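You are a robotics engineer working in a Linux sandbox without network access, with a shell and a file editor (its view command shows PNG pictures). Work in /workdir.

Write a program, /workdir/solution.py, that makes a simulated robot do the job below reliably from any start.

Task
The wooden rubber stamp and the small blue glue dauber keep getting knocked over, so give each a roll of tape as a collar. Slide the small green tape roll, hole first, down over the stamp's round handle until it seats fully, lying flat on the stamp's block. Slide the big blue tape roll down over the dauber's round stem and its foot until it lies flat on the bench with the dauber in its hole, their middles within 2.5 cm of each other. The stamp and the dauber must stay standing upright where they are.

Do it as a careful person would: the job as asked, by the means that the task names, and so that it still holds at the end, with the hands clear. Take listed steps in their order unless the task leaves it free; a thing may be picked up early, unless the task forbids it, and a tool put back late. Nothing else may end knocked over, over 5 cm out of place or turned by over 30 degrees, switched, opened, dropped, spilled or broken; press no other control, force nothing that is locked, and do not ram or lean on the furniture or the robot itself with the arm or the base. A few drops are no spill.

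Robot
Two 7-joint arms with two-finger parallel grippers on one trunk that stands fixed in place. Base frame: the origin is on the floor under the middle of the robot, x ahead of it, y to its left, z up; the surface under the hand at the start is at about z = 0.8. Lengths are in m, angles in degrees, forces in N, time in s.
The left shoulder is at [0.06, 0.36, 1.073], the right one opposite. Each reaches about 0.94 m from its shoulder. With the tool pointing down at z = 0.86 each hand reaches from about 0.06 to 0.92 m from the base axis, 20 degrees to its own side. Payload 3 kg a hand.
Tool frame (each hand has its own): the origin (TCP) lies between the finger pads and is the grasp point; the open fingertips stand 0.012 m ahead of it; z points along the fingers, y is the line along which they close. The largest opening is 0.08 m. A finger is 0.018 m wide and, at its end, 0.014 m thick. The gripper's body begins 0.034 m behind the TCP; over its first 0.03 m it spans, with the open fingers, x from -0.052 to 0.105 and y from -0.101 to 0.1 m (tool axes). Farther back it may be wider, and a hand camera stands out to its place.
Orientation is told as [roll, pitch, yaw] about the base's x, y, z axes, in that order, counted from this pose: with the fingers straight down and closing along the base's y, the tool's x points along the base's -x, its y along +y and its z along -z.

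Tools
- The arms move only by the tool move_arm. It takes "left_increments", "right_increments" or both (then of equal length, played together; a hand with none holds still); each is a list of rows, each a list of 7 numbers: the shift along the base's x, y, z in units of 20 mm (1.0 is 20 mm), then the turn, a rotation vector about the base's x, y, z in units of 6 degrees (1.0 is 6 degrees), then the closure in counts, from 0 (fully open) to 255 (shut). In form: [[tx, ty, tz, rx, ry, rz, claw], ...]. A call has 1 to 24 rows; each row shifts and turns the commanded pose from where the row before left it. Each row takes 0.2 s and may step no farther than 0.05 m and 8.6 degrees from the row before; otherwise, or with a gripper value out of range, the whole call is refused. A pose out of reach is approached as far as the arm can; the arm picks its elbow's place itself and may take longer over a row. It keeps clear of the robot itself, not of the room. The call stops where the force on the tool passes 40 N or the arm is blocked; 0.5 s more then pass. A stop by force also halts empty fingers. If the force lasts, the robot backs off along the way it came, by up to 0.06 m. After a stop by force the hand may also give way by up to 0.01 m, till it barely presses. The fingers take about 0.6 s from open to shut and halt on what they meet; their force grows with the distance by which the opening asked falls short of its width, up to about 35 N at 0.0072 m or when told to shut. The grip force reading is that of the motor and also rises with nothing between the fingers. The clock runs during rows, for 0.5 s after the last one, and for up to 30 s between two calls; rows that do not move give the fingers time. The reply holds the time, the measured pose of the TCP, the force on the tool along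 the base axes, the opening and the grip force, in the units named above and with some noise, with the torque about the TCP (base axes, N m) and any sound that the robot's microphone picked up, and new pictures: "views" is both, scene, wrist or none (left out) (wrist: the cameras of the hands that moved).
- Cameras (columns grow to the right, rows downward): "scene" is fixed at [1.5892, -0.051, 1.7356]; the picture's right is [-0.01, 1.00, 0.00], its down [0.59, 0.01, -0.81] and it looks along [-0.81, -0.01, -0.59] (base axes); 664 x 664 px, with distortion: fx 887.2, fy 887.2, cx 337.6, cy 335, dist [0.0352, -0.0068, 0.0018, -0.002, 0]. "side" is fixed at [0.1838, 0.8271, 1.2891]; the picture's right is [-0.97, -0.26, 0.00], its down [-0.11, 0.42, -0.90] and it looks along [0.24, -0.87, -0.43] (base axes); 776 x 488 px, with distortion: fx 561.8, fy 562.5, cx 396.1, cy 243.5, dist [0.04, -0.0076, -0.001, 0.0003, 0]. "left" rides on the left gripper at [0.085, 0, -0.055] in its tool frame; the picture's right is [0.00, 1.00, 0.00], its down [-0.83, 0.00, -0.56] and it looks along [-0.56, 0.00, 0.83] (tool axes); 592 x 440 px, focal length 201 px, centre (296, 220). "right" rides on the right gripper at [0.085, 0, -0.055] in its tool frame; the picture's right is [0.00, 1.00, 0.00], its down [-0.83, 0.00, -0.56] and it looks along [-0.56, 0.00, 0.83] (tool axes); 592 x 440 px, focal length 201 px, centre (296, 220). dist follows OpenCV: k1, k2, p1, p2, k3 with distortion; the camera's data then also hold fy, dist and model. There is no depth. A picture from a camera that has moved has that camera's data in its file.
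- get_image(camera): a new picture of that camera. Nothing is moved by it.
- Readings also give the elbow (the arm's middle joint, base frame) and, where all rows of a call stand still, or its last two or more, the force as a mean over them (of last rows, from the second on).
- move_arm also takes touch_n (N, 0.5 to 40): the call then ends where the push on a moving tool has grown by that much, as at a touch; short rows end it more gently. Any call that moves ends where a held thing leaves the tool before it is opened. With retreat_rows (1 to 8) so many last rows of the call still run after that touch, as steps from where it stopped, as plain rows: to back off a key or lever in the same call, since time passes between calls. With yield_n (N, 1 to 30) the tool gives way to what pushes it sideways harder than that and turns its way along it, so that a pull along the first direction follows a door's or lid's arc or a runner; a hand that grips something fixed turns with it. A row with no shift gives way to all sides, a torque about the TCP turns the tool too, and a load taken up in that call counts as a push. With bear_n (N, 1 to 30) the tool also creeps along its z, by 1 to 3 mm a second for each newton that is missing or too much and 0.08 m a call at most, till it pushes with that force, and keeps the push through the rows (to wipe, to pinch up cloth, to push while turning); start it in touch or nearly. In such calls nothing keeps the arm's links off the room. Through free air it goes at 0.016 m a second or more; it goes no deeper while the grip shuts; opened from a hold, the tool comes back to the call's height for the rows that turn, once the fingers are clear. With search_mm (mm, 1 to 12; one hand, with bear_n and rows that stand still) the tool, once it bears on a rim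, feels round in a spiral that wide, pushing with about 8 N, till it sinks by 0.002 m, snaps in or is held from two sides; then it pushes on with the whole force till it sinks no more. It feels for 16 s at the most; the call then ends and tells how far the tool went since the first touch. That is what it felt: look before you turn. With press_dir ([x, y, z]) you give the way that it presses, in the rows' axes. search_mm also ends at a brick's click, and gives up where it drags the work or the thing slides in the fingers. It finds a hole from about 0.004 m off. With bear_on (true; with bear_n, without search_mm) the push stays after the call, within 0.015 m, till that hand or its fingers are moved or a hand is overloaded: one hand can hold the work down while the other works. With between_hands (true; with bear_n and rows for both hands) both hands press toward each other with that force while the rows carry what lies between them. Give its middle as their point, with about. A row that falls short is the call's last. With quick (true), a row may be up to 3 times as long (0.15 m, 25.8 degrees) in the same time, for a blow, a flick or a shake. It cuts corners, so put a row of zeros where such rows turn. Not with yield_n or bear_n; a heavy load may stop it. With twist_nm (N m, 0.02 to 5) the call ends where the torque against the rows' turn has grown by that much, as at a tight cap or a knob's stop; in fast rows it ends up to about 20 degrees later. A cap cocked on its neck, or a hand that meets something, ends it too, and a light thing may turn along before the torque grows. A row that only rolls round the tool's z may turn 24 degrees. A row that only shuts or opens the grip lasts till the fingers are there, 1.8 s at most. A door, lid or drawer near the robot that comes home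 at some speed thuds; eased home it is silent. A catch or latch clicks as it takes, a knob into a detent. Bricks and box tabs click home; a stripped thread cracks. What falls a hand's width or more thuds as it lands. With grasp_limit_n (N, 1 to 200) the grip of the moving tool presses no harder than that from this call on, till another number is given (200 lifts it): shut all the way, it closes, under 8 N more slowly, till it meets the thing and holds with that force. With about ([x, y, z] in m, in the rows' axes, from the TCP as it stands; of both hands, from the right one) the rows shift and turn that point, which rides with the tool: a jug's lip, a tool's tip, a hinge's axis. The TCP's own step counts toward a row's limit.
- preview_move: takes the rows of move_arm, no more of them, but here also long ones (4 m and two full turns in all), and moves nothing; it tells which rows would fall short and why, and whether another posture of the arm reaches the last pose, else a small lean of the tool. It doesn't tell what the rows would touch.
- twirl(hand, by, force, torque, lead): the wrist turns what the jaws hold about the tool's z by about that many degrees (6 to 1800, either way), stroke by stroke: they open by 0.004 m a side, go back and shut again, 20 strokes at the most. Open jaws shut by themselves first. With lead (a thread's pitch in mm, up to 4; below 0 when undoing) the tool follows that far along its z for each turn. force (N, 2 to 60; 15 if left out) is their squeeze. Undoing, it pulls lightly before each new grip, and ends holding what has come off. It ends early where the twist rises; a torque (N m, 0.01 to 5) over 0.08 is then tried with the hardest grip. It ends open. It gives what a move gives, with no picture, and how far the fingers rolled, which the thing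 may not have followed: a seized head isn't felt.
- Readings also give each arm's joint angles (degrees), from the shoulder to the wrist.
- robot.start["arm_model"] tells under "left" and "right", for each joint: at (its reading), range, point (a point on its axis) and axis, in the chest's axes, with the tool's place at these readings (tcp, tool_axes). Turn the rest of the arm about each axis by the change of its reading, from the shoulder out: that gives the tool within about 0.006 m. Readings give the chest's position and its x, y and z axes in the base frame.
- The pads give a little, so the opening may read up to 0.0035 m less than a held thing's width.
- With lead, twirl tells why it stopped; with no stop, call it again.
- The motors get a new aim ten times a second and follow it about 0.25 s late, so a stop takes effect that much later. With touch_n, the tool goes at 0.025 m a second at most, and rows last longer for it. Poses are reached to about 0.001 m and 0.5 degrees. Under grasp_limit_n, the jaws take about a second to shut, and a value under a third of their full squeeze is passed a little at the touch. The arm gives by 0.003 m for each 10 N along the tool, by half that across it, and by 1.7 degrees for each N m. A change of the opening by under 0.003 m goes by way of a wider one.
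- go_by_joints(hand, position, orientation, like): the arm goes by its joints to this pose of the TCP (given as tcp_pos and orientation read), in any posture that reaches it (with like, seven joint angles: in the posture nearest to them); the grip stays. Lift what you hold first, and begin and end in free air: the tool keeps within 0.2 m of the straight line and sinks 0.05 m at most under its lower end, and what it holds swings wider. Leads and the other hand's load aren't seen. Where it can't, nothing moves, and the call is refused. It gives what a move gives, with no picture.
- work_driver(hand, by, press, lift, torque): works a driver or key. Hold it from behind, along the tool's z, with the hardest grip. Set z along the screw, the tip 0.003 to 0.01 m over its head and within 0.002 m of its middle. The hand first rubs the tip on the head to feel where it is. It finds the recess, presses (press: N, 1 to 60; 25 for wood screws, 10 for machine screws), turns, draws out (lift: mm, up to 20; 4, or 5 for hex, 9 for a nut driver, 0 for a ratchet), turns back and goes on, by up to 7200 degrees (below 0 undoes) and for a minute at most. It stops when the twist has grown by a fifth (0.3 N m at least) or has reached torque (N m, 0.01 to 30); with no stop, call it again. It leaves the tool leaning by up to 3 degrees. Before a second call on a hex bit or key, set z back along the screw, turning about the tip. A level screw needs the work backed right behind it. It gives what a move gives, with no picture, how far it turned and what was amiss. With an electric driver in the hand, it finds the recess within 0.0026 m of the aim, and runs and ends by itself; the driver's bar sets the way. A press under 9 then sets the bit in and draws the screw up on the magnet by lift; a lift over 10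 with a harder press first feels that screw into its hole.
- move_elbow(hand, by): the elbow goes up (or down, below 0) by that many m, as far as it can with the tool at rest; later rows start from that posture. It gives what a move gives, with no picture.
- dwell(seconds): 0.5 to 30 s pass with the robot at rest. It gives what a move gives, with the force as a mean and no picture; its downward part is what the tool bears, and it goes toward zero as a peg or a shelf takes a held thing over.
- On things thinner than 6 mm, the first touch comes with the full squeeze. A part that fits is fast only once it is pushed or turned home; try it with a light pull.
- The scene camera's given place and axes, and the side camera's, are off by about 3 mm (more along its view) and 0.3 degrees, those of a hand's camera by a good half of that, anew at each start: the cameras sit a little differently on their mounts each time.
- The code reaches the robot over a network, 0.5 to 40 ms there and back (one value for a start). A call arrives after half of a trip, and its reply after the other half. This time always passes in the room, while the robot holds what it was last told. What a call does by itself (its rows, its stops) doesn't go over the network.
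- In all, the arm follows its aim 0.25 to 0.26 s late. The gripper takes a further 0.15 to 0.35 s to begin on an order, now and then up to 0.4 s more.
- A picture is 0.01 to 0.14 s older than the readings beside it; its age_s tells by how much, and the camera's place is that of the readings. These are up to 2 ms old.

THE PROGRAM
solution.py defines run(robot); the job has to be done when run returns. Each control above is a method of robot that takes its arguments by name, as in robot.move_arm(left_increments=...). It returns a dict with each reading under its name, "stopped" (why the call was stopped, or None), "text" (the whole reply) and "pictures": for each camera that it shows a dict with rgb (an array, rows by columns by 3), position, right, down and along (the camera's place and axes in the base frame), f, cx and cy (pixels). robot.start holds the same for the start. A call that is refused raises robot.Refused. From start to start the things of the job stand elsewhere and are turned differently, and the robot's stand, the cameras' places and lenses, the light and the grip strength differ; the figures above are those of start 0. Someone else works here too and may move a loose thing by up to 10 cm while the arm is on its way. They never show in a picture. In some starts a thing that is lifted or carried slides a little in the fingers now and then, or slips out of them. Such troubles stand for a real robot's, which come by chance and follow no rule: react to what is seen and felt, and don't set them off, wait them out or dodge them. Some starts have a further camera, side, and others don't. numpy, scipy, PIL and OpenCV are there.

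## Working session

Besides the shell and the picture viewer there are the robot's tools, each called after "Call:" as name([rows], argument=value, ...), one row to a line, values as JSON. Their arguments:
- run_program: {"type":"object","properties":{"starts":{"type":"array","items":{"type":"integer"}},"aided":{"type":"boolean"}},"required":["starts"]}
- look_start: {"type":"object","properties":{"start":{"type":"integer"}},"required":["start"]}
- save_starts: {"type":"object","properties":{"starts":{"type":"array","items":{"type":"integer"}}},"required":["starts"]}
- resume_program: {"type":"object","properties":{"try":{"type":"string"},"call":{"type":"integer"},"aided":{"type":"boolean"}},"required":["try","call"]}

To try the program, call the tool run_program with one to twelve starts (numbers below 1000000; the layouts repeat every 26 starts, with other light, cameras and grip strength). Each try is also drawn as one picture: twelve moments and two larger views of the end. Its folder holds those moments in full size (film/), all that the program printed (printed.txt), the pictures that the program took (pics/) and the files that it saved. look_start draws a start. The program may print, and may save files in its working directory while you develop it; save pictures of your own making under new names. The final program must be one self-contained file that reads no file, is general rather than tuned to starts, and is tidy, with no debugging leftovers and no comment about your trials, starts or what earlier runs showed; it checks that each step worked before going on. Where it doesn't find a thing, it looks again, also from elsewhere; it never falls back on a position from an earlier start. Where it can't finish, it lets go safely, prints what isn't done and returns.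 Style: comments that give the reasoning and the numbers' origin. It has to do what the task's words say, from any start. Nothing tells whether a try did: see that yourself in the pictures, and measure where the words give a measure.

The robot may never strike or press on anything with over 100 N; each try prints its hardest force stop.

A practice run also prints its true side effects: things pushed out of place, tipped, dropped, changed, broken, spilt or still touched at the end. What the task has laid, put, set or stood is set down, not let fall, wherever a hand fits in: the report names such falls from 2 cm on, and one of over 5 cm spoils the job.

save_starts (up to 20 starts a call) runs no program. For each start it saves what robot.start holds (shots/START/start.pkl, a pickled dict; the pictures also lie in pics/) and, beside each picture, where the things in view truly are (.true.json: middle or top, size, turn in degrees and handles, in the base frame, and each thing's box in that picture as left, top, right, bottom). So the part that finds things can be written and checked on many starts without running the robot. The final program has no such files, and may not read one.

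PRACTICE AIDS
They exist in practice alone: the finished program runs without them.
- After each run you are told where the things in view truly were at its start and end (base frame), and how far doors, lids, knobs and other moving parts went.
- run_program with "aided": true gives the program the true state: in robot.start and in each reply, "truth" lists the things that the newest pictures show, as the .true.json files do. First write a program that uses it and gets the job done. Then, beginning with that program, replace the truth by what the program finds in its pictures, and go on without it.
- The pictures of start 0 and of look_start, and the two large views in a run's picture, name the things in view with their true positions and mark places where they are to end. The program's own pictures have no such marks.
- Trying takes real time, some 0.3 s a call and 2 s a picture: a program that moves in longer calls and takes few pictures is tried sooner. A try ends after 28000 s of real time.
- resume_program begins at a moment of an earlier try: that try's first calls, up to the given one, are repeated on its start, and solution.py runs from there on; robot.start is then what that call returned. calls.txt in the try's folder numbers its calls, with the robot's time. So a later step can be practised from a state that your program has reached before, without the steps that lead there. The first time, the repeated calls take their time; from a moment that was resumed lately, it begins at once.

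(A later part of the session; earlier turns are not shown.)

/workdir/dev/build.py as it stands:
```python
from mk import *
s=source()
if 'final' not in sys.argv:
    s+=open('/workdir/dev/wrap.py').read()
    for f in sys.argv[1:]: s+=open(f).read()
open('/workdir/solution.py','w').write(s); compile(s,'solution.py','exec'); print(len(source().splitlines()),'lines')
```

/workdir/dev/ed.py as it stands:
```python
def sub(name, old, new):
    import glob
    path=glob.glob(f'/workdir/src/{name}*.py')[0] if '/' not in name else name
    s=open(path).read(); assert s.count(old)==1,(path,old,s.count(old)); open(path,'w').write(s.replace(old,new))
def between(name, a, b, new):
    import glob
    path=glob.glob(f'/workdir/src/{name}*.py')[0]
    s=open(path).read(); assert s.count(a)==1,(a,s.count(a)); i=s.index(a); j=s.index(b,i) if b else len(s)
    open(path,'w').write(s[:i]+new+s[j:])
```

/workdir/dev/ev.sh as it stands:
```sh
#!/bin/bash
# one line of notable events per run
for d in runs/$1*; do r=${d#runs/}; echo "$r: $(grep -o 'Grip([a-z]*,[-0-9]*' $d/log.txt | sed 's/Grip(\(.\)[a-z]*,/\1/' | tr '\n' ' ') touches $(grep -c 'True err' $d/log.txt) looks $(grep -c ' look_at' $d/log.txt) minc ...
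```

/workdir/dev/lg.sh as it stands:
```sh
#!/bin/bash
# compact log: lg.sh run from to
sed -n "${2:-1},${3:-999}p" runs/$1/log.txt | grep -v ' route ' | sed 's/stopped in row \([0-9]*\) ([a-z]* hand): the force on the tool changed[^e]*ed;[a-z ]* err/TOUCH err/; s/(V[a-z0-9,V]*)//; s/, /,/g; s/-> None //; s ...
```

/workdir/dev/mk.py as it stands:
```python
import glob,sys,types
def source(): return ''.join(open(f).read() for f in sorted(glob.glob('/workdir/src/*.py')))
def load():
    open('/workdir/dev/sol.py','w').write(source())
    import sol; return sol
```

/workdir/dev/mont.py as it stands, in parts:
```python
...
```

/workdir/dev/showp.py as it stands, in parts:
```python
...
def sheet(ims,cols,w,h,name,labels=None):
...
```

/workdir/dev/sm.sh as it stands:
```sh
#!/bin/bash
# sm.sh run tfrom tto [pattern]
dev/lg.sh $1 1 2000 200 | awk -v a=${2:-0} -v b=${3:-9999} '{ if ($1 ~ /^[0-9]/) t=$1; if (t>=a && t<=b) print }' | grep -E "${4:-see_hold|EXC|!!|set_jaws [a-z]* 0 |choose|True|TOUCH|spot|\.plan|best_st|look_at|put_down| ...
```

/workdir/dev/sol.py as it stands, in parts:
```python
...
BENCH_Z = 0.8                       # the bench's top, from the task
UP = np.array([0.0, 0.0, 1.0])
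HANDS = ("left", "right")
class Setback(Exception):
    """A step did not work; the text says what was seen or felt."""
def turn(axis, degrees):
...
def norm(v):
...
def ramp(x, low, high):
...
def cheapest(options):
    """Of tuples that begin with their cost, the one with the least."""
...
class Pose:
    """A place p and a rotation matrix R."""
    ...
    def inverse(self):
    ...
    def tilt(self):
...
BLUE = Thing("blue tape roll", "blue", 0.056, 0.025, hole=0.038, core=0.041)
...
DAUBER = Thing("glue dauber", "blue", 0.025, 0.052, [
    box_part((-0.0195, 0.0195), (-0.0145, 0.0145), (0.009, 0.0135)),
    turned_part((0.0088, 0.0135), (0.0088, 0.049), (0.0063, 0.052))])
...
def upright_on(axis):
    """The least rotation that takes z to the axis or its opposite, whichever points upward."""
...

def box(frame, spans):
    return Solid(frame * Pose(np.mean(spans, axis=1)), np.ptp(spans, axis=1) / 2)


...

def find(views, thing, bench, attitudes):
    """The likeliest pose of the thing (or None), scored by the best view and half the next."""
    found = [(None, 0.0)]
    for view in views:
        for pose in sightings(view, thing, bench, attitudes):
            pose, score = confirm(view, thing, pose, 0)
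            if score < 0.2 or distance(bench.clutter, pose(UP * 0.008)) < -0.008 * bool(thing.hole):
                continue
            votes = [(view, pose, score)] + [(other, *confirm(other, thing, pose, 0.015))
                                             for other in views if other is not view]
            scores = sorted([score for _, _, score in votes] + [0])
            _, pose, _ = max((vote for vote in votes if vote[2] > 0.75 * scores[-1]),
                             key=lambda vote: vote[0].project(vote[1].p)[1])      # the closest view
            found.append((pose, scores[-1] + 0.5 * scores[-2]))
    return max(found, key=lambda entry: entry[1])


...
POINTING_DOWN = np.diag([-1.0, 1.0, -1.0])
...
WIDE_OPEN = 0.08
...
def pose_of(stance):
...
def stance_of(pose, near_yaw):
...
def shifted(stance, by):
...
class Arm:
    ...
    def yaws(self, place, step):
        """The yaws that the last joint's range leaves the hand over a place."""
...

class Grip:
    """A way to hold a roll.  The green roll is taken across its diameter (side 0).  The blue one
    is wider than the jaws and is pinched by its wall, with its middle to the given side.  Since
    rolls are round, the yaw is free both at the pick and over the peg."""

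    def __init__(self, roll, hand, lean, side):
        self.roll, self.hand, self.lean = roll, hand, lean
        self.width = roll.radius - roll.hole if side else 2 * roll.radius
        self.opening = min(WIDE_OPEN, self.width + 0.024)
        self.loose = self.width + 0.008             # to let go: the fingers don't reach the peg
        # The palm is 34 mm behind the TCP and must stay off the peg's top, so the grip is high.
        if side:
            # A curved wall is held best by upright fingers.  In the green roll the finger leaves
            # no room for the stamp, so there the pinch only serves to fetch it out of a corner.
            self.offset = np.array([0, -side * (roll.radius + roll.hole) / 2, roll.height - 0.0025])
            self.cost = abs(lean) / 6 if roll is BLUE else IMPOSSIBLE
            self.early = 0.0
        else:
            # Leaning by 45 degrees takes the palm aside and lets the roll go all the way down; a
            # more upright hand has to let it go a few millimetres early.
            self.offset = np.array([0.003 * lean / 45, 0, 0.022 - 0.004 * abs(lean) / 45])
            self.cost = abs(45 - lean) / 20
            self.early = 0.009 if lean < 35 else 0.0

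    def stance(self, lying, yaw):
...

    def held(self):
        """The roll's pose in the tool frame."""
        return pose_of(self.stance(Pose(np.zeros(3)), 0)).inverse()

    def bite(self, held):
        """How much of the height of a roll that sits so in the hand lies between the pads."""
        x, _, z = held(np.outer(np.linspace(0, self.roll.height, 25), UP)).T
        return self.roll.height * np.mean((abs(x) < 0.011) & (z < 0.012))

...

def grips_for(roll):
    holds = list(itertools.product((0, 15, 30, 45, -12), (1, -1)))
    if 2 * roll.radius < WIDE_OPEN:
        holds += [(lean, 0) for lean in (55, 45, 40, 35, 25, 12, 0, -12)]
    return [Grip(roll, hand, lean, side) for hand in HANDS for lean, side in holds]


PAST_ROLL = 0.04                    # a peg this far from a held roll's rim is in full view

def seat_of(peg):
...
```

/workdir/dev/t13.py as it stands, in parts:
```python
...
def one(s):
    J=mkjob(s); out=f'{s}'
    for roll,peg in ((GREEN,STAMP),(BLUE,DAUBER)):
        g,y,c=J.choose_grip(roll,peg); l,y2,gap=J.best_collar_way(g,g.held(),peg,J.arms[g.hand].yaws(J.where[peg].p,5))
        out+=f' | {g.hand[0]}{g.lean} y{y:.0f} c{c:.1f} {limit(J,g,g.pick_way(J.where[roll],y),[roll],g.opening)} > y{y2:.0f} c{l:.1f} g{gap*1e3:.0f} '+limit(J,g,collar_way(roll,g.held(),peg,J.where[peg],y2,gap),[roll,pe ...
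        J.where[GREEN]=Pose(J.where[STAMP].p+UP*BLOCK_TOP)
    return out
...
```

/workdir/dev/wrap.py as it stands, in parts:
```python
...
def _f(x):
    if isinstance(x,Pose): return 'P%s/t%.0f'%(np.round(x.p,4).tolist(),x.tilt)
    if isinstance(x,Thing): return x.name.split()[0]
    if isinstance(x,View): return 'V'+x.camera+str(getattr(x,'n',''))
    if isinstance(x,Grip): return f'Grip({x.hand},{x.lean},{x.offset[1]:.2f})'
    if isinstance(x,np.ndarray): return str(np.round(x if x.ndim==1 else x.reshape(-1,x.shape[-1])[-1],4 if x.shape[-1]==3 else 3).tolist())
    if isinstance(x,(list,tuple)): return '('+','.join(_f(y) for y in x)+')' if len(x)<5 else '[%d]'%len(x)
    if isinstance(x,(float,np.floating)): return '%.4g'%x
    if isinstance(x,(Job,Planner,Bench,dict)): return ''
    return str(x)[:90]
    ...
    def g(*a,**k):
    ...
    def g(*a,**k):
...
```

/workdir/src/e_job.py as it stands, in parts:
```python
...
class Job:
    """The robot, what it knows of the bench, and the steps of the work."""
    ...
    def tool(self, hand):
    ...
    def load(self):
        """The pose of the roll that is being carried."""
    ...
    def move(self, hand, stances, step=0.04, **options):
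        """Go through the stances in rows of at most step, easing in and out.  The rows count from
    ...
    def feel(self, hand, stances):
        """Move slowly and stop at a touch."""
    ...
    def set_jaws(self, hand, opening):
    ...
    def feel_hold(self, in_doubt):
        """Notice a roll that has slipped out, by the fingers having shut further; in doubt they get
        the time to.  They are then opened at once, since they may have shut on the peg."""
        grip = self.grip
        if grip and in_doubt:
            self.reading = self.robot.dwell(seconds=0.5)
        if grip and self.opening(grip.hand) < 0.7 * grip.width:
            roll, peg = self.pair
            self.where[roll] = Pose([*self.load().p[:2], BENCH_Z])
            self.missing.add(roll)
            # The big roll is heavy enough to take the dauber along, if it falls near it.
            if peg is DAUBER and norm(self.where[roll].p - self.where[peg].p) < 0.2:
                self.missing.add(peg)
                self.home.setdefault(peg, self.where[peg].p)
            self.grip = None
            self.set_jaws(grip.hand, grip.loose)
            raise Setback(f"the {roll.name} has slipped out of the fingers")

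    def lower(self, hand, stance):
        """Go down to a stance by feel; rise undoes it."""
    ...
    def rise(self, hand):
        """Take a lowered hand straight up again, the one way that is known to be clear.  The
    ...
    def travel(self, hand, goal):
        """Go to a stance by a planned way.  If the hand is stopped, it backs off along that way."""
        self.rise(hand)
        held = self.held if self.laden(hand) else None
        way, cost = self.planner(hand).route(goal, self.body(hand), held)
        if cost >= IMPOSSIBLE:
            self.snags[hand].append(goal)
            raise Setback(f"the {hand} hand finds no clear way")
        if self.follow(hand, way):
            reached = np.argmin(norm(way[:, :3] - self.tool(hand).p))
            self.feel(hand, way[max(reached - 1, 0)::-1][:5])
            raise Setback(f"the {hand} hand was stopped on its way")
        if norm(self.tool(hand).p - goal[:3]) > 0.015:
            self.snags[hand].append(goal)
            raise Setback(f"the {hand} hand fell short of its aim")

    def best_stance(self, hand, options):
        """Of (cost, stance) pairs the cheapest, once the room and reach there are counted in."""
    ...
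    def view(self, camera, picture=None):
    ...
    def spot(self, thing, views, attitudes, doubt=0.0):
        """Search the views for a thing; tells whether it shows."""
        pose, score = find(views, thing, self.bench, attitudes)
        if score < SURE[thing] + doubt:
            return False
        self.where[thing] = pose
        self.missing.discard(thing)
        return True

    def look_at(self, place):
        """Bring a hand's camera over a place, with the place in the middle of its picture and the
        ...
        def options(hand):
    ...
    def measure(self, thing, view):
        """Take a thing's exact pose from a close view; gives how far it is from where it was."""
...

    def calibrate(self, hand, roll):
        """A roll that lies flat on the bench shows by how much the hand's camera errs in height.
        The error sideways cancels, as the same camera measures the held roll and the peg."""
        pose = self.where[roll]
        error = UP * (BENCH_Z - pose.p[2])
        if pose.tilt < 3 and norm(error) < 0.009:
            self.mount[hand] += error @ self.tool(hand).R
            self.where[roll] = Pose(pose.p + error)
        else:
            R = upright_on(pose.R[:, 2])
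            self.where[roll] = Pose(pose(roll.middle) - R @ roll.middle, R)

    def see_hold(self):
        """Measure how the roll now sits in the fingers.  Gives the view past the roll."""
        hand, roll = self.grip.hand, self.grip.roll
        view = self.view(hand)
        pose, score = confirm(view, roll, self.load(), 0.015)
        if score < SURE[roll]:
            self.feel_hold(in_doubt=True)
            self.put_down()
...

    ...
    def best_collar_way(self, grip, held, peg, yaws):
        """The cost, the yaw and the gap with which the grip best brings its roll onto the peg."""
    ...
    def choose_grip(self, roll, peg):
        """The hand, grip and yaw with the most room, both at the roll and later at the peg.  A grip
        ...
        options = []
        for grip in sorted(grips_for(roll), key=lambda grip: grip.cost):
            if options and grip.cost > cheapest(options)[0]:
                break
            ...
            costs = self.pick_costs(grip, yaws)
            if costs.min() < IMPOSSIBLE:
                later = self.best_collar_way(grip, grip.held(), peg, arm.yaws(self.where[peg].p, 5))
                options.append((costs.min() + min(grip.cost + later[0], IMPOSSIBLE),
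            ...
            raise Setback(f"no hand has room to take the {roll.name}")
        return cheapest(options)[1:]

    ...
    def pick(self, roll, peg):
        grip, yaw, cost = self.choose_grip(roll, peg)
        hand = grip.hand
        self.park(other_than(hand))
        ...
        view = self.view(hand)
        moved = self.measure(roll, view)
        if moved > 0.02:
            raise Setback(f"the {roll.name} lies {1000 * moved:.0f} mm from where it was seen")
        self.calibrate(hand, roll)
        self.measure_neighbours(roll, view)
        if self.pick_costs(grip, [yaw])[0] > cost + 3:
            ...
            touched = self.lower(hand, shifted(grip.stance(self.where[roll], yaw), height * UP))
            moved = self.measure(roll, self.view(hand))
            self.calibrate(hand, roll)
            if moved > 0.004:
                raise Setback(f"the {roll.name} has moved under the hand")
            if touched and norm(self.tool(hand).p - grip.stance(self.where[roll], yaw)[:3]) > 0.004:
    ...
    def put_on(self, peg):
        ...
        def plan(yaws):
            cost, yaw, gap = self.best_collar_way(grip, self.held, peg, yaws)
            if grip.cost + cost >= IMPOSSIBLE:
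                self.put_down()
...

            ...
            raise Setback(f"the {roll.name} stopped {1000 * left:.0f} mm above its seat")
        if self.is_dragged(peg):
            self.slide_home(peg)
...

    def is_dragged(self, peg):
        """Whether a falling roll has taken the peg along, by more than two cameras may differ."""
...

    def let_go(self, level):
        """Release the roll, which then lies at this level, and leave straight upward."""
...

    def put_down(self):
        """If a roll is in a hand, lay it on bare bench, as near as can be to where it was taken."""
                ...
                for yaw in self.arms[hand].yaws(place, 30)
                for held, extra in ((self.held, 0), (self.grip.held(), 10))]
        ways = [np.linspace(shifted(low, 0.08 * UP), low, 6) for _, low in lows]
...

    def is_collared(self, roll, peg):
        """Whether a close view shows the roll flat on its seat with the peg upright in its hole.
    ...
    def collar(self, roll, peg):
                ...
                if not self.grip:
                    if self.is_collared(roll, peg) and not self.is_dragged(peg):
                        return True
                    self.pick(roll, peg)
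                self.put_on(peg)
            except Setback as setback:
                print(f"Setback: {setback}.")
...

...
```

```bash
cd /workdir; dev/sm.sh 016_start7 40 130 "EXC|!!|choose|spot|measure|TOUCH|look_at" | cut -c1-150 | head -18; dev/sm.sh 016_start23 60 110 "EXC|!!|choose|spot|measure|TOUCH|look_at" | cut -c1-150 | head -14; grep -h slide_home runs/016*/log.txt; dev/ev.sh 016 | cut -c1-150
```

```text
 40.4 measure rubber Vright8 -> 0.004052 0.5481,-0.2451,0.8003/t0
 46.7 spot green  -> False 0.548,-0.258,0.8/t0
 46.7 spot green [25] -> True 0.5442,-0.2782,0.8506/t97 [2.8s]
 46.7 choose_grip green rubber -> (Grip(right,55,0.00),144.6,37.48) [1.1s]
 72.0 spot green (([0.0,0.0,1.0],0.8095),([-0.9932,-0.0091,-0.1159],0.8495)) -> True 0.5472,-0.2791,0.8443/t89
 72.0 measure green Vright14 -> 0.005929 0.5472,-0.2791,0.8443/t89
 72.0 choose_grip green rubber -> (Grip(left,55,0.00),-127.7,33.64) 
 102.0 measure green Vleft15 -> 0.001291 0.5466,-0.2791,0.8454/t90
 104.4 move left ([0.544,-0.262,0.873,-88.438,39.51,-34.576]) TOUCH err[2.3,1.7,33.2] F[0.2,0.1,-0.2] o0.08 
 104.4 measure green Vleft16 -> 0.001082 0.5472,-0.2796,0.8458/t89
 104.4 choose_grip green rubber -> (Grip(left,55,0.00),-127.7,46.23) 
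 112.7 measure green Vleft17 -> 0.000605 0.5472,-0.28,0.8453/t90
 112.7 choose_grip green rubber -> (Grip(left,55,0.00),-127.7,50.39) 
 117.8 measure green Vleft18 -> 0.0003946 0.5468,-0.2799,0.845/t88
 121.7 spot green (([0.0,0.0,1.0],0.8095),([0.0074,-0.9992,0.0392],0.8454)) -> False 0.5468,-0.2799,0.845/t88
 121.7 measure green Vleft19 -> EXC the green tape roll is not where it was seen 0.5468,-0.2799,0.845/t88
 126.1 spot green  -> False 0.5468,-0.2799,0.845/t88
 126.1 spot green [25] -> True 0.5533,-0.2774,0.8465/t85 [2.6s]
 67.8 spot green (([0.0,0.0,1.0],0.8095),([0.5872,0.031,0.8089],0.8078)) -> False 0.6525,0.1988,0.8002/t36
 67.8 measure green Vright22 -> EXC the green tape roll is not where it was seen 0.6525,0.1988,0.8002/t36
 67.8 spot green  -> False 0.6525,0.1988,0.8002/t36
 67.8 spot green [25] -> True 0.7983,-0.1102,0.8312/t63 [3.0s]
 67.8 choose_grip green rubber -> EXC no hand has room to take the green tape roll [1.7s]
 67.8 spot green  -> False 0.7983,-0.1102,0.8312/t63
 67.8 spot green [25] -> True 0.7983,-0.1103,0.8312/t63 [3.1s]
 67.8 choose_grip green rubber -> EXC no hand has room to take the green tape roll [1.8s]
 67.8 spot green  -> False 0.7983,-0.1103,0.8312/t63
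 67.8 spot green [25] -> True 0.7983,-0.1105,0.8316/t63 [3.2s]
 67.8 choose_grip green rubber -> EXC no hand has room to take the green tape roll [1.7s]
 67.8 spot green  -> False 0.7983,-0.1105,0.8316/t63
 67.8 spot green [25] -> True 0.7982,-0.11,0.8308/t63 [3.0s]
 67.8 choose_grip green rubber -> EXC no hand has room to take the green tape roll [1.7s]
016_start1: r35 r12 r0  touches 0 looks 2 minconf 0.9111 0.9152 0.9214  glimpse 1 
016_start10: r12 r0  touches 0 looks 2 minconf 0.5592 0.7444 0.8868  glimpse 1 
016_start14: l45 l0  touches 0 looks 0 minconf 0.8486 0.8924 0.9013  glimpse 1 
016_start15: r12 r12 l0 l0 l0 l0 l0  touches 1 looks 1 minconf 0 0.4175 0.589  glimpse 1 
016_start23: r12 r12 r0  touches 0 looks 0 minconf 0 0.7821 0.8827  glimpse 1 
016_start3: l45 l45 l45 l0  touches 1 looks 0 minconf 0.8446 0.8786 0.9012  glimpse 1 
016_start4: l0 l0  touches 0 looks 0 minconf 0.8857 0.8902 0.8973  glimpse 1 
016_start7: r45 r55 l55 l55 l55 r-12 r55 l55 r-12 r55 r55 l55 l0  touches 1 looks 0 minconf 0.2592 0.299 0.3001  glimpse 1 
```

```bash
cd /workdir/dev; python3 - <<'E'
from ed import *
between('d','class Grip:','    def held(self)','''class Grip:
    """A way to hold a roll: the hand's pose on it, counted from pointing down, and the width
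    between the pads.  Since rolls are round, the yaw is free both at the pick and over the peg.
    The roll is let go early by so much above its seat; rest is the bench as the roll has it under
    itself when it is put down."""

    def __init__(self, roll, hand, pose, width, cost, early=0.0, rest=Pose(np.zeros(3))):
        self.roll, self.hand, self.tool = roll, hand, Pose(pose.p, pose.R @ POINTING_DOWN)
        self.width, self.cost, self.early, self.rest = width, cost, early, rest
        self.opening = min(WIDE_OPEN, width + 0.024)
        self.loose = width + 0.008                  # to let go: the fingers don't reach the peg

    def stance(self, lying, yaw):
        """The stance in which this grip takes a roll that has the pose lying."""
        return stance_of(lying * Pose(np.zeros(3), turn("z", yaw)) * self.tool, yaw)

''')
between('d','def grips_for','PAST_ROLL =','''def grips_for(roll, hand, tilt):
    """The grips on a roll that lies with this tilt.  They are high on it, since the palm is 34 mm
    behind the TCP and must stay off the peg's top.  Those of the cost IMPOSSIBLE can't put the
    roll on, and only serve to fetch it out of a corner and lay it flat."""
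    if tilt < 60 and 2 * roll.radius < WIDE_OPEN:
        # Across the diameter.  Leaning by 45 degrees takes the palm aside and lets the roll go all
        # the way down; a more upright hand has to let it go a few millimetres early.
        for lean in (55, 45, 40, 35, 25, 12, 0, -12):
            pose = Pose([0.003 * lean / 45, 0, 0.022 - 0.004 * abs(lean) / 45], turn("y", lean))
            yield Grip(roll, hand, pose, 2 * roll.radius, abs(45 - lean) / 20, 0.009 * (lean < 35))
    if tilt < 60:
        # By the wall, which upright fingers hold best.  In the green roll's hole a finger leaves
        # no room for the stamp.
        for lean, side in itertools.product((0, 15, 30, 45, -12), (-1, 1)):
            place = [0, side * (roll.radius + roll.hole) / 2, roll.height - 0.0025]
            yield Grip(roll, hand, Pose(place, turn("y", lean)), roll.radius - roll.hole,
                       abs(lean) / 6 if roll is BLUE else IMPOSSIBLE)
    if tilt > 40:
        # By the two faces.  Set on its rim at 55 degrees, where 73 would balance, it lies down.
        for lean, side in itertools.product((0, -30, 30), (-1, 1)):
            place = [roll.radius - 0.005, 0, roll.height / 2]
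            yield Grip(roll, hand, Pose(place, turn("YZY", (90, 90 * side, lean))), roll.height,
                       IMPOSSIBLE, rest=Pose([-roll.radius, 0, 0], turn("y", 55)))


''')
sub('e','''        for grip in sorted(grips_for(roll), key=lambda grip: grip.cost):
''','''        grips = [grip for hand in HANDS for grip in grips_for(roll, hand, self.where[roll].tilt)]
        for grip in sorted(grips, key=lambda grip: grip.cost):
''')
between('e','''            if costs.min() < IMPOSSIBLE:
                later''','        return cheapest(options)[1:]','''            if costs.min() >= IMPOSSIBLE:
                continue
            later = grip.cost
            if later < IMPOSSIBLE:
                over_peg = arm.yaws(self.where[peg].p, 5)
                later += self.best_collar_way(grip, grip.held(), peg, over_peg)[0]
            options.append((costs.min() + min(later, IMPOSSIBLE),
                            grip, yaws[np.argmin(costs)], costs.min()))
        if not options:
            self.missing.add(roll)
            self.look_at(self.where[roll].p)        # a closer view may tell otherwise
            raise Setback(f"no hand has room to take the {roll.name}")
''')
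sub('e','''            if grip.cost + cost >= IMPOSSIBLE:''','''            if cost >= IMPOSSIBLE:''')
sub('e','(self.grip.held(), 10))]','(self.grip.held() * self.grip.rest, 10))]')
sub('e','''                self.put_on(peg)
''','''                if self.grip.cost < IMPOSSIBLE:
                    self.put_on(peg)
                else:
                    self.put_down()
''')
between('e','    def calibrate','    def see_hold','''    def measure_lying(self, roll, view):
        """Like measure, for a roll under the hand.  If it lies flat on the bench, it also shows by
        how much the hand's camera errs in height.  The error sideways cancels, as the same camera
        measures the held roll and the peg."""
        before, moved = self.where[roll], self.measure(roll, view)
        pose = self.where[roll] = unspun(roll, self.where[roll], before.R)
        error = UP * (BENCH_Z - pose.p[2])
        if pose.tilt < 3 and norm(error) < 0.009:
            self.mount[view.camera] += error @ self.tool(view.camera).R
            self.where[roll] = Pose(pose.p + error)
        return moved

''')
sub('e','''        moved = self.measure(roll, view)
        if moved > 0.02:
            raise Setback(f"the {roll.name} lies {1000 * moved:.0f} mm from where it was seen")
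        self.calibrate(hand, roll)
''','''        moved = self.measure_lying(roll, view)
        if moved > 0.02:
            raise Setback(f"the {roll.name} lies {1000 * moved:.0f} mm from where it was seen")
''')
sub('e','''            moved = self.measure(roll, self.view(hand))
            self.calibrate(hand, roll)
            if moved > 0.004:
''','''            if self.measure_lying(roll, self.view(hand)) > 0.004:
''')
sub('e','''        grip, yaw, cost = self.choose_grip(roll, peg)
''','''        self.where[roll] = unspun(roll, self.where[roll], np.eye(3))
        grip, yaw, cost = self.choose_grip(roll, peg)
''')
sub('c','''def box(frame, spans):''','''def unspun(roll, pose, like):
    """A roll is the same however it is spun or flipped: its pose that is nearest the rotation like."""
    R = like @ upright_on(like.T @ pose.R[:, 2])
    return Pose(pose(roll.middle) - R @ roll.middle, R)


def box(frame, spans):''')
# near the last place
sub('c','''def find(views, thing, bench, attitudes):
    """The likeliest pose of the thing (or None), scored by the best view and half the next."""
''','''def find(views, thing, bench, attitudes, last=None):
    """The likeliest pose of the thing (or None), scored by the best view and half the next.  Far
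    from its last known pose, a likeness is more probably something else."""
''')
sub('c','''            found.append((pose, scores[-1] + 0.5 * scores[-2]))
''','''            astray = ramp(norm(pose.p - last.p), 0.15, 0.4) if last else 0
            found.append((pose, scores[-1] + 0.5 * scores[-2] - 0.2 * astray))
''')
sub('e','find(views, thing, self.bench, attitudes)','find(views, thing, self.bench, attitudes, self.where.get(thing))')
# a fallen blue roll is put on again by hand
between('e',"            # The big roll is heavy enough","            self.grip = None\n",'''            # The big roll is heavy enough to take the dauber along, if it falls on it.
            if peg is DAUBER:
                self.missing.add(peg)
                self.home.setdefault(peg, self.where[peg].p)
''')
sub('e','''                    if self.is_collared(roll, peg) and not self.is_dragged(peg):
''','''                    # A blue roll that has fallen is put on by hand again even if it landed well.
                    # The green one isn't: drawn back over the knob, it might tip the stamp.
                    if peg not in self.home and self.is_collared(roll, peg):
''')
between('e','        if self.is_dragged(peg):','    def let_go','''        if peg in self.home:
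            self.slide_home(peg)
        self.let_go(BENCH_Z + seat_of(peg))

    def slide_home(self, peg):
        """If the dauber has been taken along, push it back with the roll around its foot, too low
        to tip it.  The foot has 17 mm of play in the hole, so the roll overshoots by that much."""
        hand, stands = self.grip.hand, self.where[peg]
        back = (self.home[peg] - stands.p) * [1, 1, 0]
        if norm(back) > 0.015:                      # more than two cameras may differ by
            low = shifted(self.stance(hand), 0.002 * UP)
            beyond = shifted(low, back * (1 + 0.017 / norm(back)))
            if self.feel(hand, [low, beyond, shifted(low, back)]):
                self.missing.add(peg)
            self.where[peg] = Pose(stands.p + back, stands.R)
        del self.home[peg]

''')
sub('/workdir/dev/wrap.py',"f'Grip({x.hand},{x.lean},{x.offset[1]:.2f})'","f'Grip({x.hand},{np.degrees(np.arctan2(-x.tool.R[0,2],-x.tool.R[2,2])):.0f},w{x.width*1e3:.0f})'")
E
cat > x22.py <<'E'

# ===== practice only: stand each roll on its edge once =====
_dropped=set(); _og=grips_for; _op=Job.put_on
def grips_for(roll,hand,tilt):
    gs=list(_og(roll,hand,tilt))
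    return gs if roll in _dropped else [g for g in gs if g.cost<50 and abs(np.degrees(np.arctan2(-g.tool.R[0,2],-g.tool.R[2,2]))-45)<1]
def _put_on(s,peg):
    roll,hand=s.grip.roll,s.grip.hand
    if roll in _dropped: return _op(s,peg)
    s.rise(hand); s.see_hold(); st=s.stance(hand); st[5]=-45; st[2]+=0.03
    cands=[]
    for yaw in s.arms[hand].yaws(st[:3],20):
        c=st.copy(); c[3]=yaw; c[2]+=BENCH_Z+roll.radius-(pose_of(c)*s.held)(roll.middle)[2]+0.03; cands.append((0,c))
    cost,c=s.best_stance(hand,cands); s.travel(hand,shifted(c,.04*UP)); s.lower(hand,shifted(c,-.03*UP))
    _dropped.add(roll); print('TEST edge',roll.name,s.load()(roll.middle).round(3),round(s.load().tilt))
    s.grip.loose=s.grip.opening; s.set_jaws(hand,s.grip.loose); s.reading[hand+'_opening']=0; s.feel_hold(False)
Job.put_on=_put_on
E
cd ..; python3 dev/build.py dev/x22.py
```

```text
1463 lines
```

Call:
run_program(starts=[4,10,14,3])

```text
start 4: the program ran to its end; ended at 320 s after 159 calls; force stops 0; side effects: masking tape on the floor; masking tape was dropped, not set down; picture: runs/017_start4/film.png
truly, at the start (base frame, m): insulating tape middle [0.378, -0.161, 0.809], turned 15.0 degrees; rubber stamp middle [0.479, -0.199, 0.839], turned -78.0 degrees; masking tape middle [0.396, 0.152, 0.812], turned 95.0 degrees; steel bench top top [0.738, -0.025, 0.8], turned -90.0 degrees; press platen middle [0.751, -0.393, 0.946], slid to -0.0 (shut 0.0, open 0.07); pine blank middle [0.669, 0.043, 0.834], turned -89.0 degrees; cork pad middle [0.665, 0.196, 0.811], turned -90.0 degrees; cork pad middle [0.666, 0.194, 0.808], turned -93.0 degrees; cork pad middle [0.665, 0.197, 0.805], turned -88.0 degrees; green cork tray middle [0.665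, 0.196, 0.809], turned -90.0 degrees; pine blank middle [0.67, 0.045, 0.822], turned -91.0 degrees; pine blank middle [0.67, 0.043, 0.81], turned -88.0 degrees; green feed lever middle [0.913, 0.155, 0.883], turned to -25.0 degrees (shut -25.0, open 25.0); blue transfer lever middle [0.913, 0.095, 0.883], turned to -25.0 degrees (shut -25.0, open 25.0); pine blank middle [0.672, -0.072, 0.834], turned -88.0 degrees; blue parts box middle [0.67, -0.014, 0.822], turned -90.0 degrees
truly, at the end (base frame, m): insulating tape middle [0.479, -0.199, 0.826], turned 57.0 degrees; rubber stamp middle [0.479, -0.199, 0.839], turned -78.0 degrees; steel bench top top [0.738, -0.025, 0.8], turned -90.0 degrees
truly, parts that move: press platen slides from 0 (shut) to 70 (open) mm: -0 at the start, -0 to -0 on the way, -0 at the end; green feed lever turns from -25 (shut) to 25 (open) degrees: -25 at the start, -25 to -25 on the way, -25 at the end; blue transfer lever turns from -25 (shut) to 25 (open) degrees: -25 at the start, -25 to -25 on the way, -25 at the end; clamp pad slides from 0 (shut) to 30 (open) mm: -0 at the start, -0 to -0 on the way, -0 at the end; fittings drawer slides from 0 (shut) to 340 (open) mm: 0 at the start, 0 to 0 on the way, 0 at the end; packing drawer slides from 0 (shut) to 340 (open) mm: 0 at the start, 0 to 0 on the way, 0 at the end; tools drawer slides from 0 (shut) to 340 (open) mm: 0 at the start, 0 to 0 on the way, -0 at the end; stock drawer slides from 0 (shut) to 340 (open) mm: 0 at the start, 0 to 0 on the way, 0 at the end
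TEST edge green tape roll [ 0.371 -0.161  0.832] 90
Setback: the green tape roll has slipped out of the fingers.
solution.py:828: UserWarning: Gimbal lock detected. Setting third angle to zero since it is not possible to uniquely determine all angles.
  return pose_of(self.stance(Pose(np.zeros(3)), 0)).inverse()
TEST edge blue tape roll [0.314 0.107 0.856] 90
Setback: the blue tape roll has slipped out of the fingers.
Setback: the blue tape roll is not where it was seen.
The blue tape roll is not to be found, or not upright.
Done: the green tape roll around the rubber stamp.
NOT DONE: the blue tape roll around the glue dauber.

start 10: the program ran to its end; ended at 333 s after 156 calls; force stops 0; side effects: masking tape on the floor; masking tape was dropped, not set down; picture: runs/017_start10/film.png
truly, at the start (base frame, m): insulating tape middle [0.42, -0.071, 0.809], turned -171.0 degrees; rubber stamp middle [0.666, -0.23, 0.839], turned 50.0 degrees; masking tape middle [0.436, 0.161, 0.812], turned 120.0 degrees; steel bench top top [0.788, 0.025, 0.8], turned -90.0 degrees; cork pad middle [0.715, 0.199, 0.811], turned -90.0 degrees; cork pad middle [0.716, 0.197, 0.808], turned -93.0 degrees; cork pad middle [0.715, 0.2, 0.805], turned -88.0 degrees; green cork tray middle [0.715, 0.199, 0.809], turned -90.0 degrees; clamp pad middle [0.677, -0.434, 0.83], slid to -0.0 (shut 0.0, open 0.03); pine blank middle [0.719, 0.046, 0.834], turned -89.0 degrees; press platen middle [0.801, -0.343, 0.946], slid to -0.0 (shut 0.0, open 0.07); pine blank middle [0.72, 0.048, 0.822], turned -91.0 degrees; pine blank middle [0.72, 0.046, 0.81], turned -88.0 degrees; grooved pine coaster middle [0.705, 0.339, 0.806], turned -82.0 degrees; blue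 parts box middle [0.72, -0.011, 0.822], turned -90.0 degrees; grooved pine coaster middle [0.819, -0.465, 0.864], turned -90.0 degrees
truly, at the end (base frame, m): insulating tape middle [0.665, -0.23, 0.826], turned -42.0 degrees; rubber stamp middle [0.666, -0.23, 0.839], turned 49.0 degrees; steel bench top top [0.788, 0.025, 0.8], turned -90.0 degrees
truly, parts that move: clamp pad slides from 0 (shut) to 30 (open) mm: -0 at the start, -0 to -0 on the way, -0 at the end; press platen slides from 0 (shut) to 70 (open) mm: -0 at the start, -0 to -0 on the way, -0 at the end; fittings drawer slides from 0 (shut) to 340 (open) mm: 0 at the start, 0 to 0 on the way, 0 at the end; packing drawer slides from 0 (shut) to 340 (open) mm: 0 at the start, 0 to 0 on the way, 0 at the end; tools drawer slides from 0 (shut) to 340 (open) mm: 0 at the start, 0 to 0 on the way, 0 at the end; blue transfer lever turns from -25 (shut) to 25 (open) degrees: -25 at the start, -25 to -25 on the way, -25 at the end; red press lever turns from -25 (shut) to 25 (open) degrees: -25 at the start, -25 to -25 on the way, -25 at the end; green feed lever turns from -25 (shut) to 25 (open) degrees: -25 at the start, -25 to -25 on the way, -25 at the end
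TEST edge green tape roll [ 0.416 -0.08   0.831] 91
Setback: the green tape roll has slipped out of the fingers.
solution.py:828: UserWarning: Gimbal lock detected. Setting third angle to zero since it is not possible to uniquely determine all angles.
  return pose_of(self.stance(Pose(np.zeros(3)), 0)).inverse()
Setback: the green tape roll lies 21 mm from where it was seen.
TEST edge blue tape roll [0.426 0.135 0.857] 90
Setback: the blue tape roll has slipped out of the fingers.
Setback: the blue tape roll is not where it was seen.
The blue tape roll is not to be found, or not upright.
Done: the green tape roll around the rubber stamp.
NOT DONE: the blue tape roll around the glue dauber.

start 14: the program ran to its end; ended at 252 s after 137 calls; force stops 0; side effects: none; picture: runs/017_start14/film.png
truly, at the start (base frame, m): insulating tape middle [0.338, -0.298, 0.809], turned 75.0 degrees; rubber stamp middle [0.599, -0.217, 0.839], turned 11.0 degrees; masking tape middle [0.418, 0.155, 0.812], turned -170.0 degrees; steel bench top top [0.738, 0.025, 0.8], turned -90.0 degrees; clamp pad middle [0.627, -0.434, 0.83], slid to -0.0 (shut 0.0, open 0.03); press platen middle [0.751, -0.343, 0.946], slid to -0.0 (shut 0.0, open 0.07); blue glue dauber middle [0.42, -0.231, 0.826], turned -90.0 degrees; pine blank middle [0.672, -0.043, 0.834], turned -88.0 degrees; pine blank middle [0.669, 0.072, 0.834], turned -89.0 degrees; pine blank middle [0.671, -0.043, 0.822], turned -88.0 degrees; pine blank middle [0.67, 0.074, 0.822], turned -90.0 degrees; blue parts box middle [0.67, 0.015, 0.822], turned -90.0 degrees; pine blank middle [0.672, -0.043, 0.81], turned -90.0 degrees; pine blank middle [0.67, 0.072, 0.81], turned -88.0 degrees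; grooved pine coaster middle [0.769, -0.464, 0.864], turned -90.0 degrees; black suction head middle [0.753, -0.595, 0.885], turned -90.0 degrees
truly, at the end (base frame, m): insulating tape middle [0.6, -0.217, 0.826], turned 39.0 degrees; rubber stamp middle [0.599, -0.217, 0.839], turned 11.0 degrees; masking tape middle [0.426, -0.235, 0.812], turned -93.0 degrees
truly, parts that move: clamp pad slides from 0 (shut) to 30 (open) mm: -0 at the start, -0 to -0 on the way, -0 at the end; press platen slides from 0 (shut) to 70 (open) mm: -0 at the start, -0 to -0 on the way, -0 at the end; fittings drawer slides from 0 (shut) to 340 (open) mm: 0 at the start, 0 to 0 on the way, 0 at the end; packing drawer slides from 0 (shut) to 340 (open) mm: 0 at the start, 0 to 0 on the way, 0 at the end; transfer pusher slides from 0 (shut) to 122 (open) mm: -0 at the start, -0 to -0 on the way, -0 at the end; tools drawer slides from 0 (shut) to 340 (open) mm: 0 at the start, 0 to 0 on the way, 0 at the end; stock drawer slides from 0 (shut) to 340 (open) mm: 0 at the start, 0 to 0 on the way, 0 at the end
TEST edge green tape roll [ 0.338 -0.305  0.831] 90
Setback: the green tape roll has slipped out of the fingers.
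solution.py:828: UserWarning: Gimbal lock detected. Setting third angle to zero since it is not possible to uniquely determine all angles.
  return pose_of(self.stance(Pose(np.zeros(3)), 0)).inverse()
TEST edge blue tape roll [0.463 0.164 0.856] 91
Setback: the blue tape roll has slipped out of the fingers.
Setback: the blue tape roll lies 76 mm from where it was seen.
Setback: the blue tape roll has moved under the hand.
Done: the green tape roll around the rubber stamp.
Done: the blue tape roll around the glue dauber.

start 3: the program ran to its end; ended at 445 s after 255 calls; force stops 0; side effects: masking tape on the floor; masking tape was dropped, not set down; picture: runs/017_start3/film.png
truly, at the start (base frame, m): insulating tape middle [0.52, -0.216, 0.809], turned -105.0 degrees; rubber stamp middle [0.538, -0.125, 0.839], turned 157.0 degrees; masking tape middle [0.481, 0.19, 0.812], turned -110.0 degrees; steel bench top top [0.738, 0.025, 0.8], turned -90.0 degrees; press platen middle [0.751, -0.343, 0.946], slid to -0.0 (shut 0.0, open 0.07); blue glue dauber middle [0.506, 0.058, 0.826], turned -90.0 degrees; cork pad middle [0.665, 0.197, 0.811], turned -90.0 degrees; cork pad middle [0.666, 0.195, 0.808], turned -93.0 degrees; cork pad middle [0.665, 0.198, 0.805], turned -88.0 degrees; green cork tray middle [0.665, 0.197, 0.809], turned -90.0 degrees; pine blank middle [0.669, 0.044, 0.834], turned -89.0 degrees; clamp pad middle [0.627, -0.434, 0.83], slid to -0.0 (shut 0.0, open 0.03); pine blank middle [0.672, -0.071, 0.834], turned -88.0 degrees; pine blank middle [0.67, 0.046, 0.822], turned -91.0 degrees; pine blank middle [0.671, -0.071, 0.822], turned -88.0 degrees; pine blank middle [0.67, 0.044, 0.81], turned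 -88.0 degrees
truly, at the end (base frame, m): insulating tape middle [0.539, -0.126, 0.826], turned 73.0 degrees; rubber stamp middle [0.538, -0.125, 0.839], turned 157.0 degrees; masking tape middle [0.188, -1.043, 0.012], turned 47.0 degrees; steel bench top top [0.738, 0.025, 0.8], turned -90.0 degrees
truly, parts that move: press platen slides from 0 (shut) to 70 (open) mm: -0 at the start, -0 to -0 on the way, -0 at the end; clamp pad slides from 0 (shut) to 30 (open) mm: -0 at the start, -0 to -0 on the way, -0 at the end; fittings drawer slides from 0 (shut) to 340 (open) mm: 0 at the start, 0 to 0 on the way, 0 at the end; packing drawer slides from 0 (shut) to 340 (open) mm: 0 at the start, 0 to 0 on the way, 0 at the end; transfer pusher slides from 0 (shut) to 122 (open) mm: -0 at the start, -0 to -0 on the way, -0 at the end; tools drawer slides from 0 (shut) to 340 (open) mm: 0 at the start, 0 to 0 on the way, 0 at the end; stock drawer slides from 0 (shut) to 340 (open) mm: 0 at the start, 0 to 0 on the way, 0 at the end; green feed lever turns from -25 (shut) to 25 (open) degrees: -25 at the start, -25 to -25 on the way, -25 at the end
Setback: the green tape roll has slipped out of the fingers.
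TEST edge green tape roll [ 0.536 -0.226  0.833] 90
Setback: the green tape roll has slipped out of the fingers.
solution.py:828: UserWarning: Gimbal lock detected. Setting third angle to zero since it is not possible to uniquely determine all angles.
  return pose_of(self.stance(Pose(np.zeros(3)), 0)).inverse()
Setback: the green tape roll has slipped out of the fingers.
Setback: the green tape roll has slipped out of the fingers.
Setback: the blue tape roll has moved under the hand.
Setback: the blue tape roll has slipped out of the fingers.
Setback: the blue tape roll has slipped out of the fingers.
TEST edge blue tape roll [0.389 0.377 0.858] 90
Setback: the blue tape roll has slipped out of the fingers.
The blue tape roll is not to be found, or not upright.
Done: the green tape roll around the rubber stamp.
NOT DONE: the blue tape roll around the glue dauber.
```

```bash
cd /workdir; for s in 4 10 14 3; do echo == $s; dev/sm.sh 017_start$s 100 400 "spot blue|choose_grip blue|measure blue|set_jaws|!!|spot glue" | awk '/0.042 o0.04/{n++} n>=2' | cut -c1-140 | sed 's/((\[0.0.*))//' | grep -v False | tail -n +1 | (if [ $s = 3 ]; then tail -4; else head -9; fi); done
```

```text
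== 4
 167.7 set_jaws right 0.042 o0.0416 0.5N F[0.3,0.5,-0.6]
 168.8 set_jaws right 0.042 o0.0416 0.2N F[0.3,-0.3,-0.7]
 170.0 spot blue [25] -> True 0.3329,0.0779,0.8868/t105 [8.2s]
 170.0 spot glue [6] -> True 0.372,-0.0196,0.7999/t0 [1.1s]
 170.0 choose_grip blue glue -> (Grip(right,90,w25),135.3,0.3147) 
 182.2 set_jaws right 0.049 o0.0488 0.1N F[0.8,-0.5,0.1]
 192.6 measure blue Vright36 -> EXC the blue tape roll is not where it was seen 0.3216,0.0991,0.8801/t75
== 10
 166.5 set_jaws left 0.042 o0.0424 0.1N F[0.1,0.5,-0.5]
 167.6 set_jaws left 0.042 o0.0424 0.1N F[-0.4,-0.5,0.5]
 168.8 spot blue [25] -> True 0.4133,0.1418,0.8967/t73 [13.6s]
 168.8 spot glue [6] -> True 0.501,-0.1065,0.8/t0 [1.4s]
 168.8 choose_grip blue glue -> (Grip(left,90,w25),-121.7,0.2597) 
 186.9 set_jaws left 0.049 o0.0495 0.0N F[0.3,0.1,-0.2]
 196.6 measure blue Vleft37 -> EXC the blue tape roll is not where it was seen 0.4133,0.1418,0.8967/t73
== 14
 173.2 set_jaws right 0.042 o0.0422 0.1N F[0.1,0.2,-0.1]
 174.3 set_jaws right 0.042 o0.0422 0.1N F[-1.3,-0.8,0.5]
 175.5 spot blue [25] -> True 0.4201,0.1502,0.8606/t78 [11.0s]
 175.5 spot glue [6] -> True 0.4213,-0.2344,0.7999/t0 [1.5s]
 175.5 choose_grip blue glue -> (Grip(right,90,w25),189.8,0.3605) 
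 190.9 set_jaws right 0.049 o0.0492 0.0N F[0.6,-0.5,0.3]
 197.7 spot blue  -> True 0.3768,0.1547,0.7993/t1
 197.7 measure blue Vright36 -> 0.07574 0.3768,0.1547,0.7993/t1
 197.7 choose_grip blue glue -> (Grip(right,-0,w18),268.4,0.1362) 
== 3
 283.5 measure blue Vright73 -> 0.0004707 0.3407,0.3676,0.8/t0
 285.8 set_jaws right 0 o0.0193 25.7N F[-0.6,0.0,1.1]
 303.7 set_jaws right 0.042 o0.0423 0.1N F[0.1,0.2,0.2]
 304.8 set_jaws right 0.042 o0.0423 0.2N F[0.9,0.4,0.4]
```

```bash
cd /workdir/dev; python3 - <<'E'
import pickle
from showp import sheet
ims=[];L=[]
for s,t in ((4,'t170.0'),(10,'t168.8')):
    P=pickle.load(open(f'../runs/017_start{s}/pics.pkl','rb'))
    for p in P:
        if p[0]==t and p[1] in ('scene','right' if s==4 else 'left') and (s,p[1]) not in L: ims.append(p[2]['rgb']); L.append((s,p[1]))
sheet(ims,4,440,400,'s.jpg',L)
E
```

```text
(no output)
```

View /workdir/dev/s.jpg

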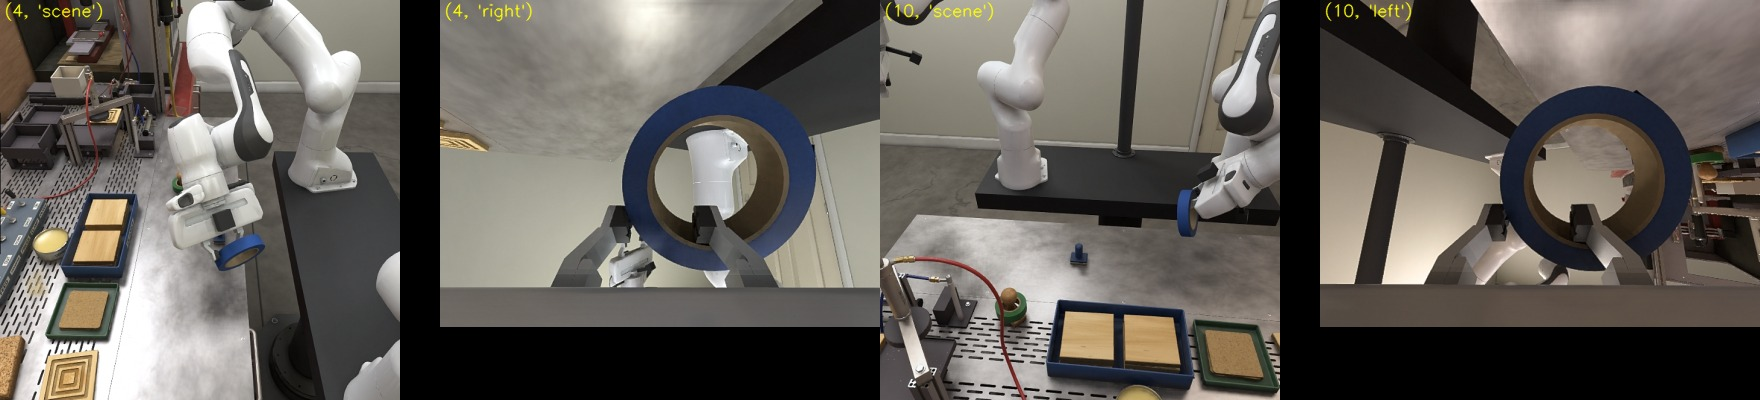

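```bash
cd /workdir/dev; python3 - <<'E'
from ed import *
between('d','    def held(self):','    def bite','')
sub('d','''        self.opening = min(WIDE_OPEN, width + 0.024)
''','''        self.held = self.tool.inverse()             # the roll's pose in the tool frame
        self.opening = min(WIDE_OPEN, width + 0.024)
''')
sub('e','self.grip.held() *','self.grip.held *'); sub('e','grip.held(), peg','grip.held, peg')
sub('/workdir/dev/x22.py',"s.set_jaws(hand,s.grip.loose); s.reading","s.set_jaws(hand,s.grip.loose); s.move(hand,[shifted(s.stance(hand),-0.05*s.tool(hand).R[:,2]*[1.4,1.4,0])],step=0.005); s.reading")
E
sed -i 's/\.held()/.held/g' t13.py t23.py; sed -i 's/{g.lean}/{np.degrees(np.arctan2(-g.tool.R[0,2],-g.tool.R[2,2])):.0f}/' t13.py; sed -i 's/^_dropped=set()/_dropped={GREEN}/' x22.py; cd ..; python3 dev/build.py dev/x22.py
```

```text
1460 lines
```

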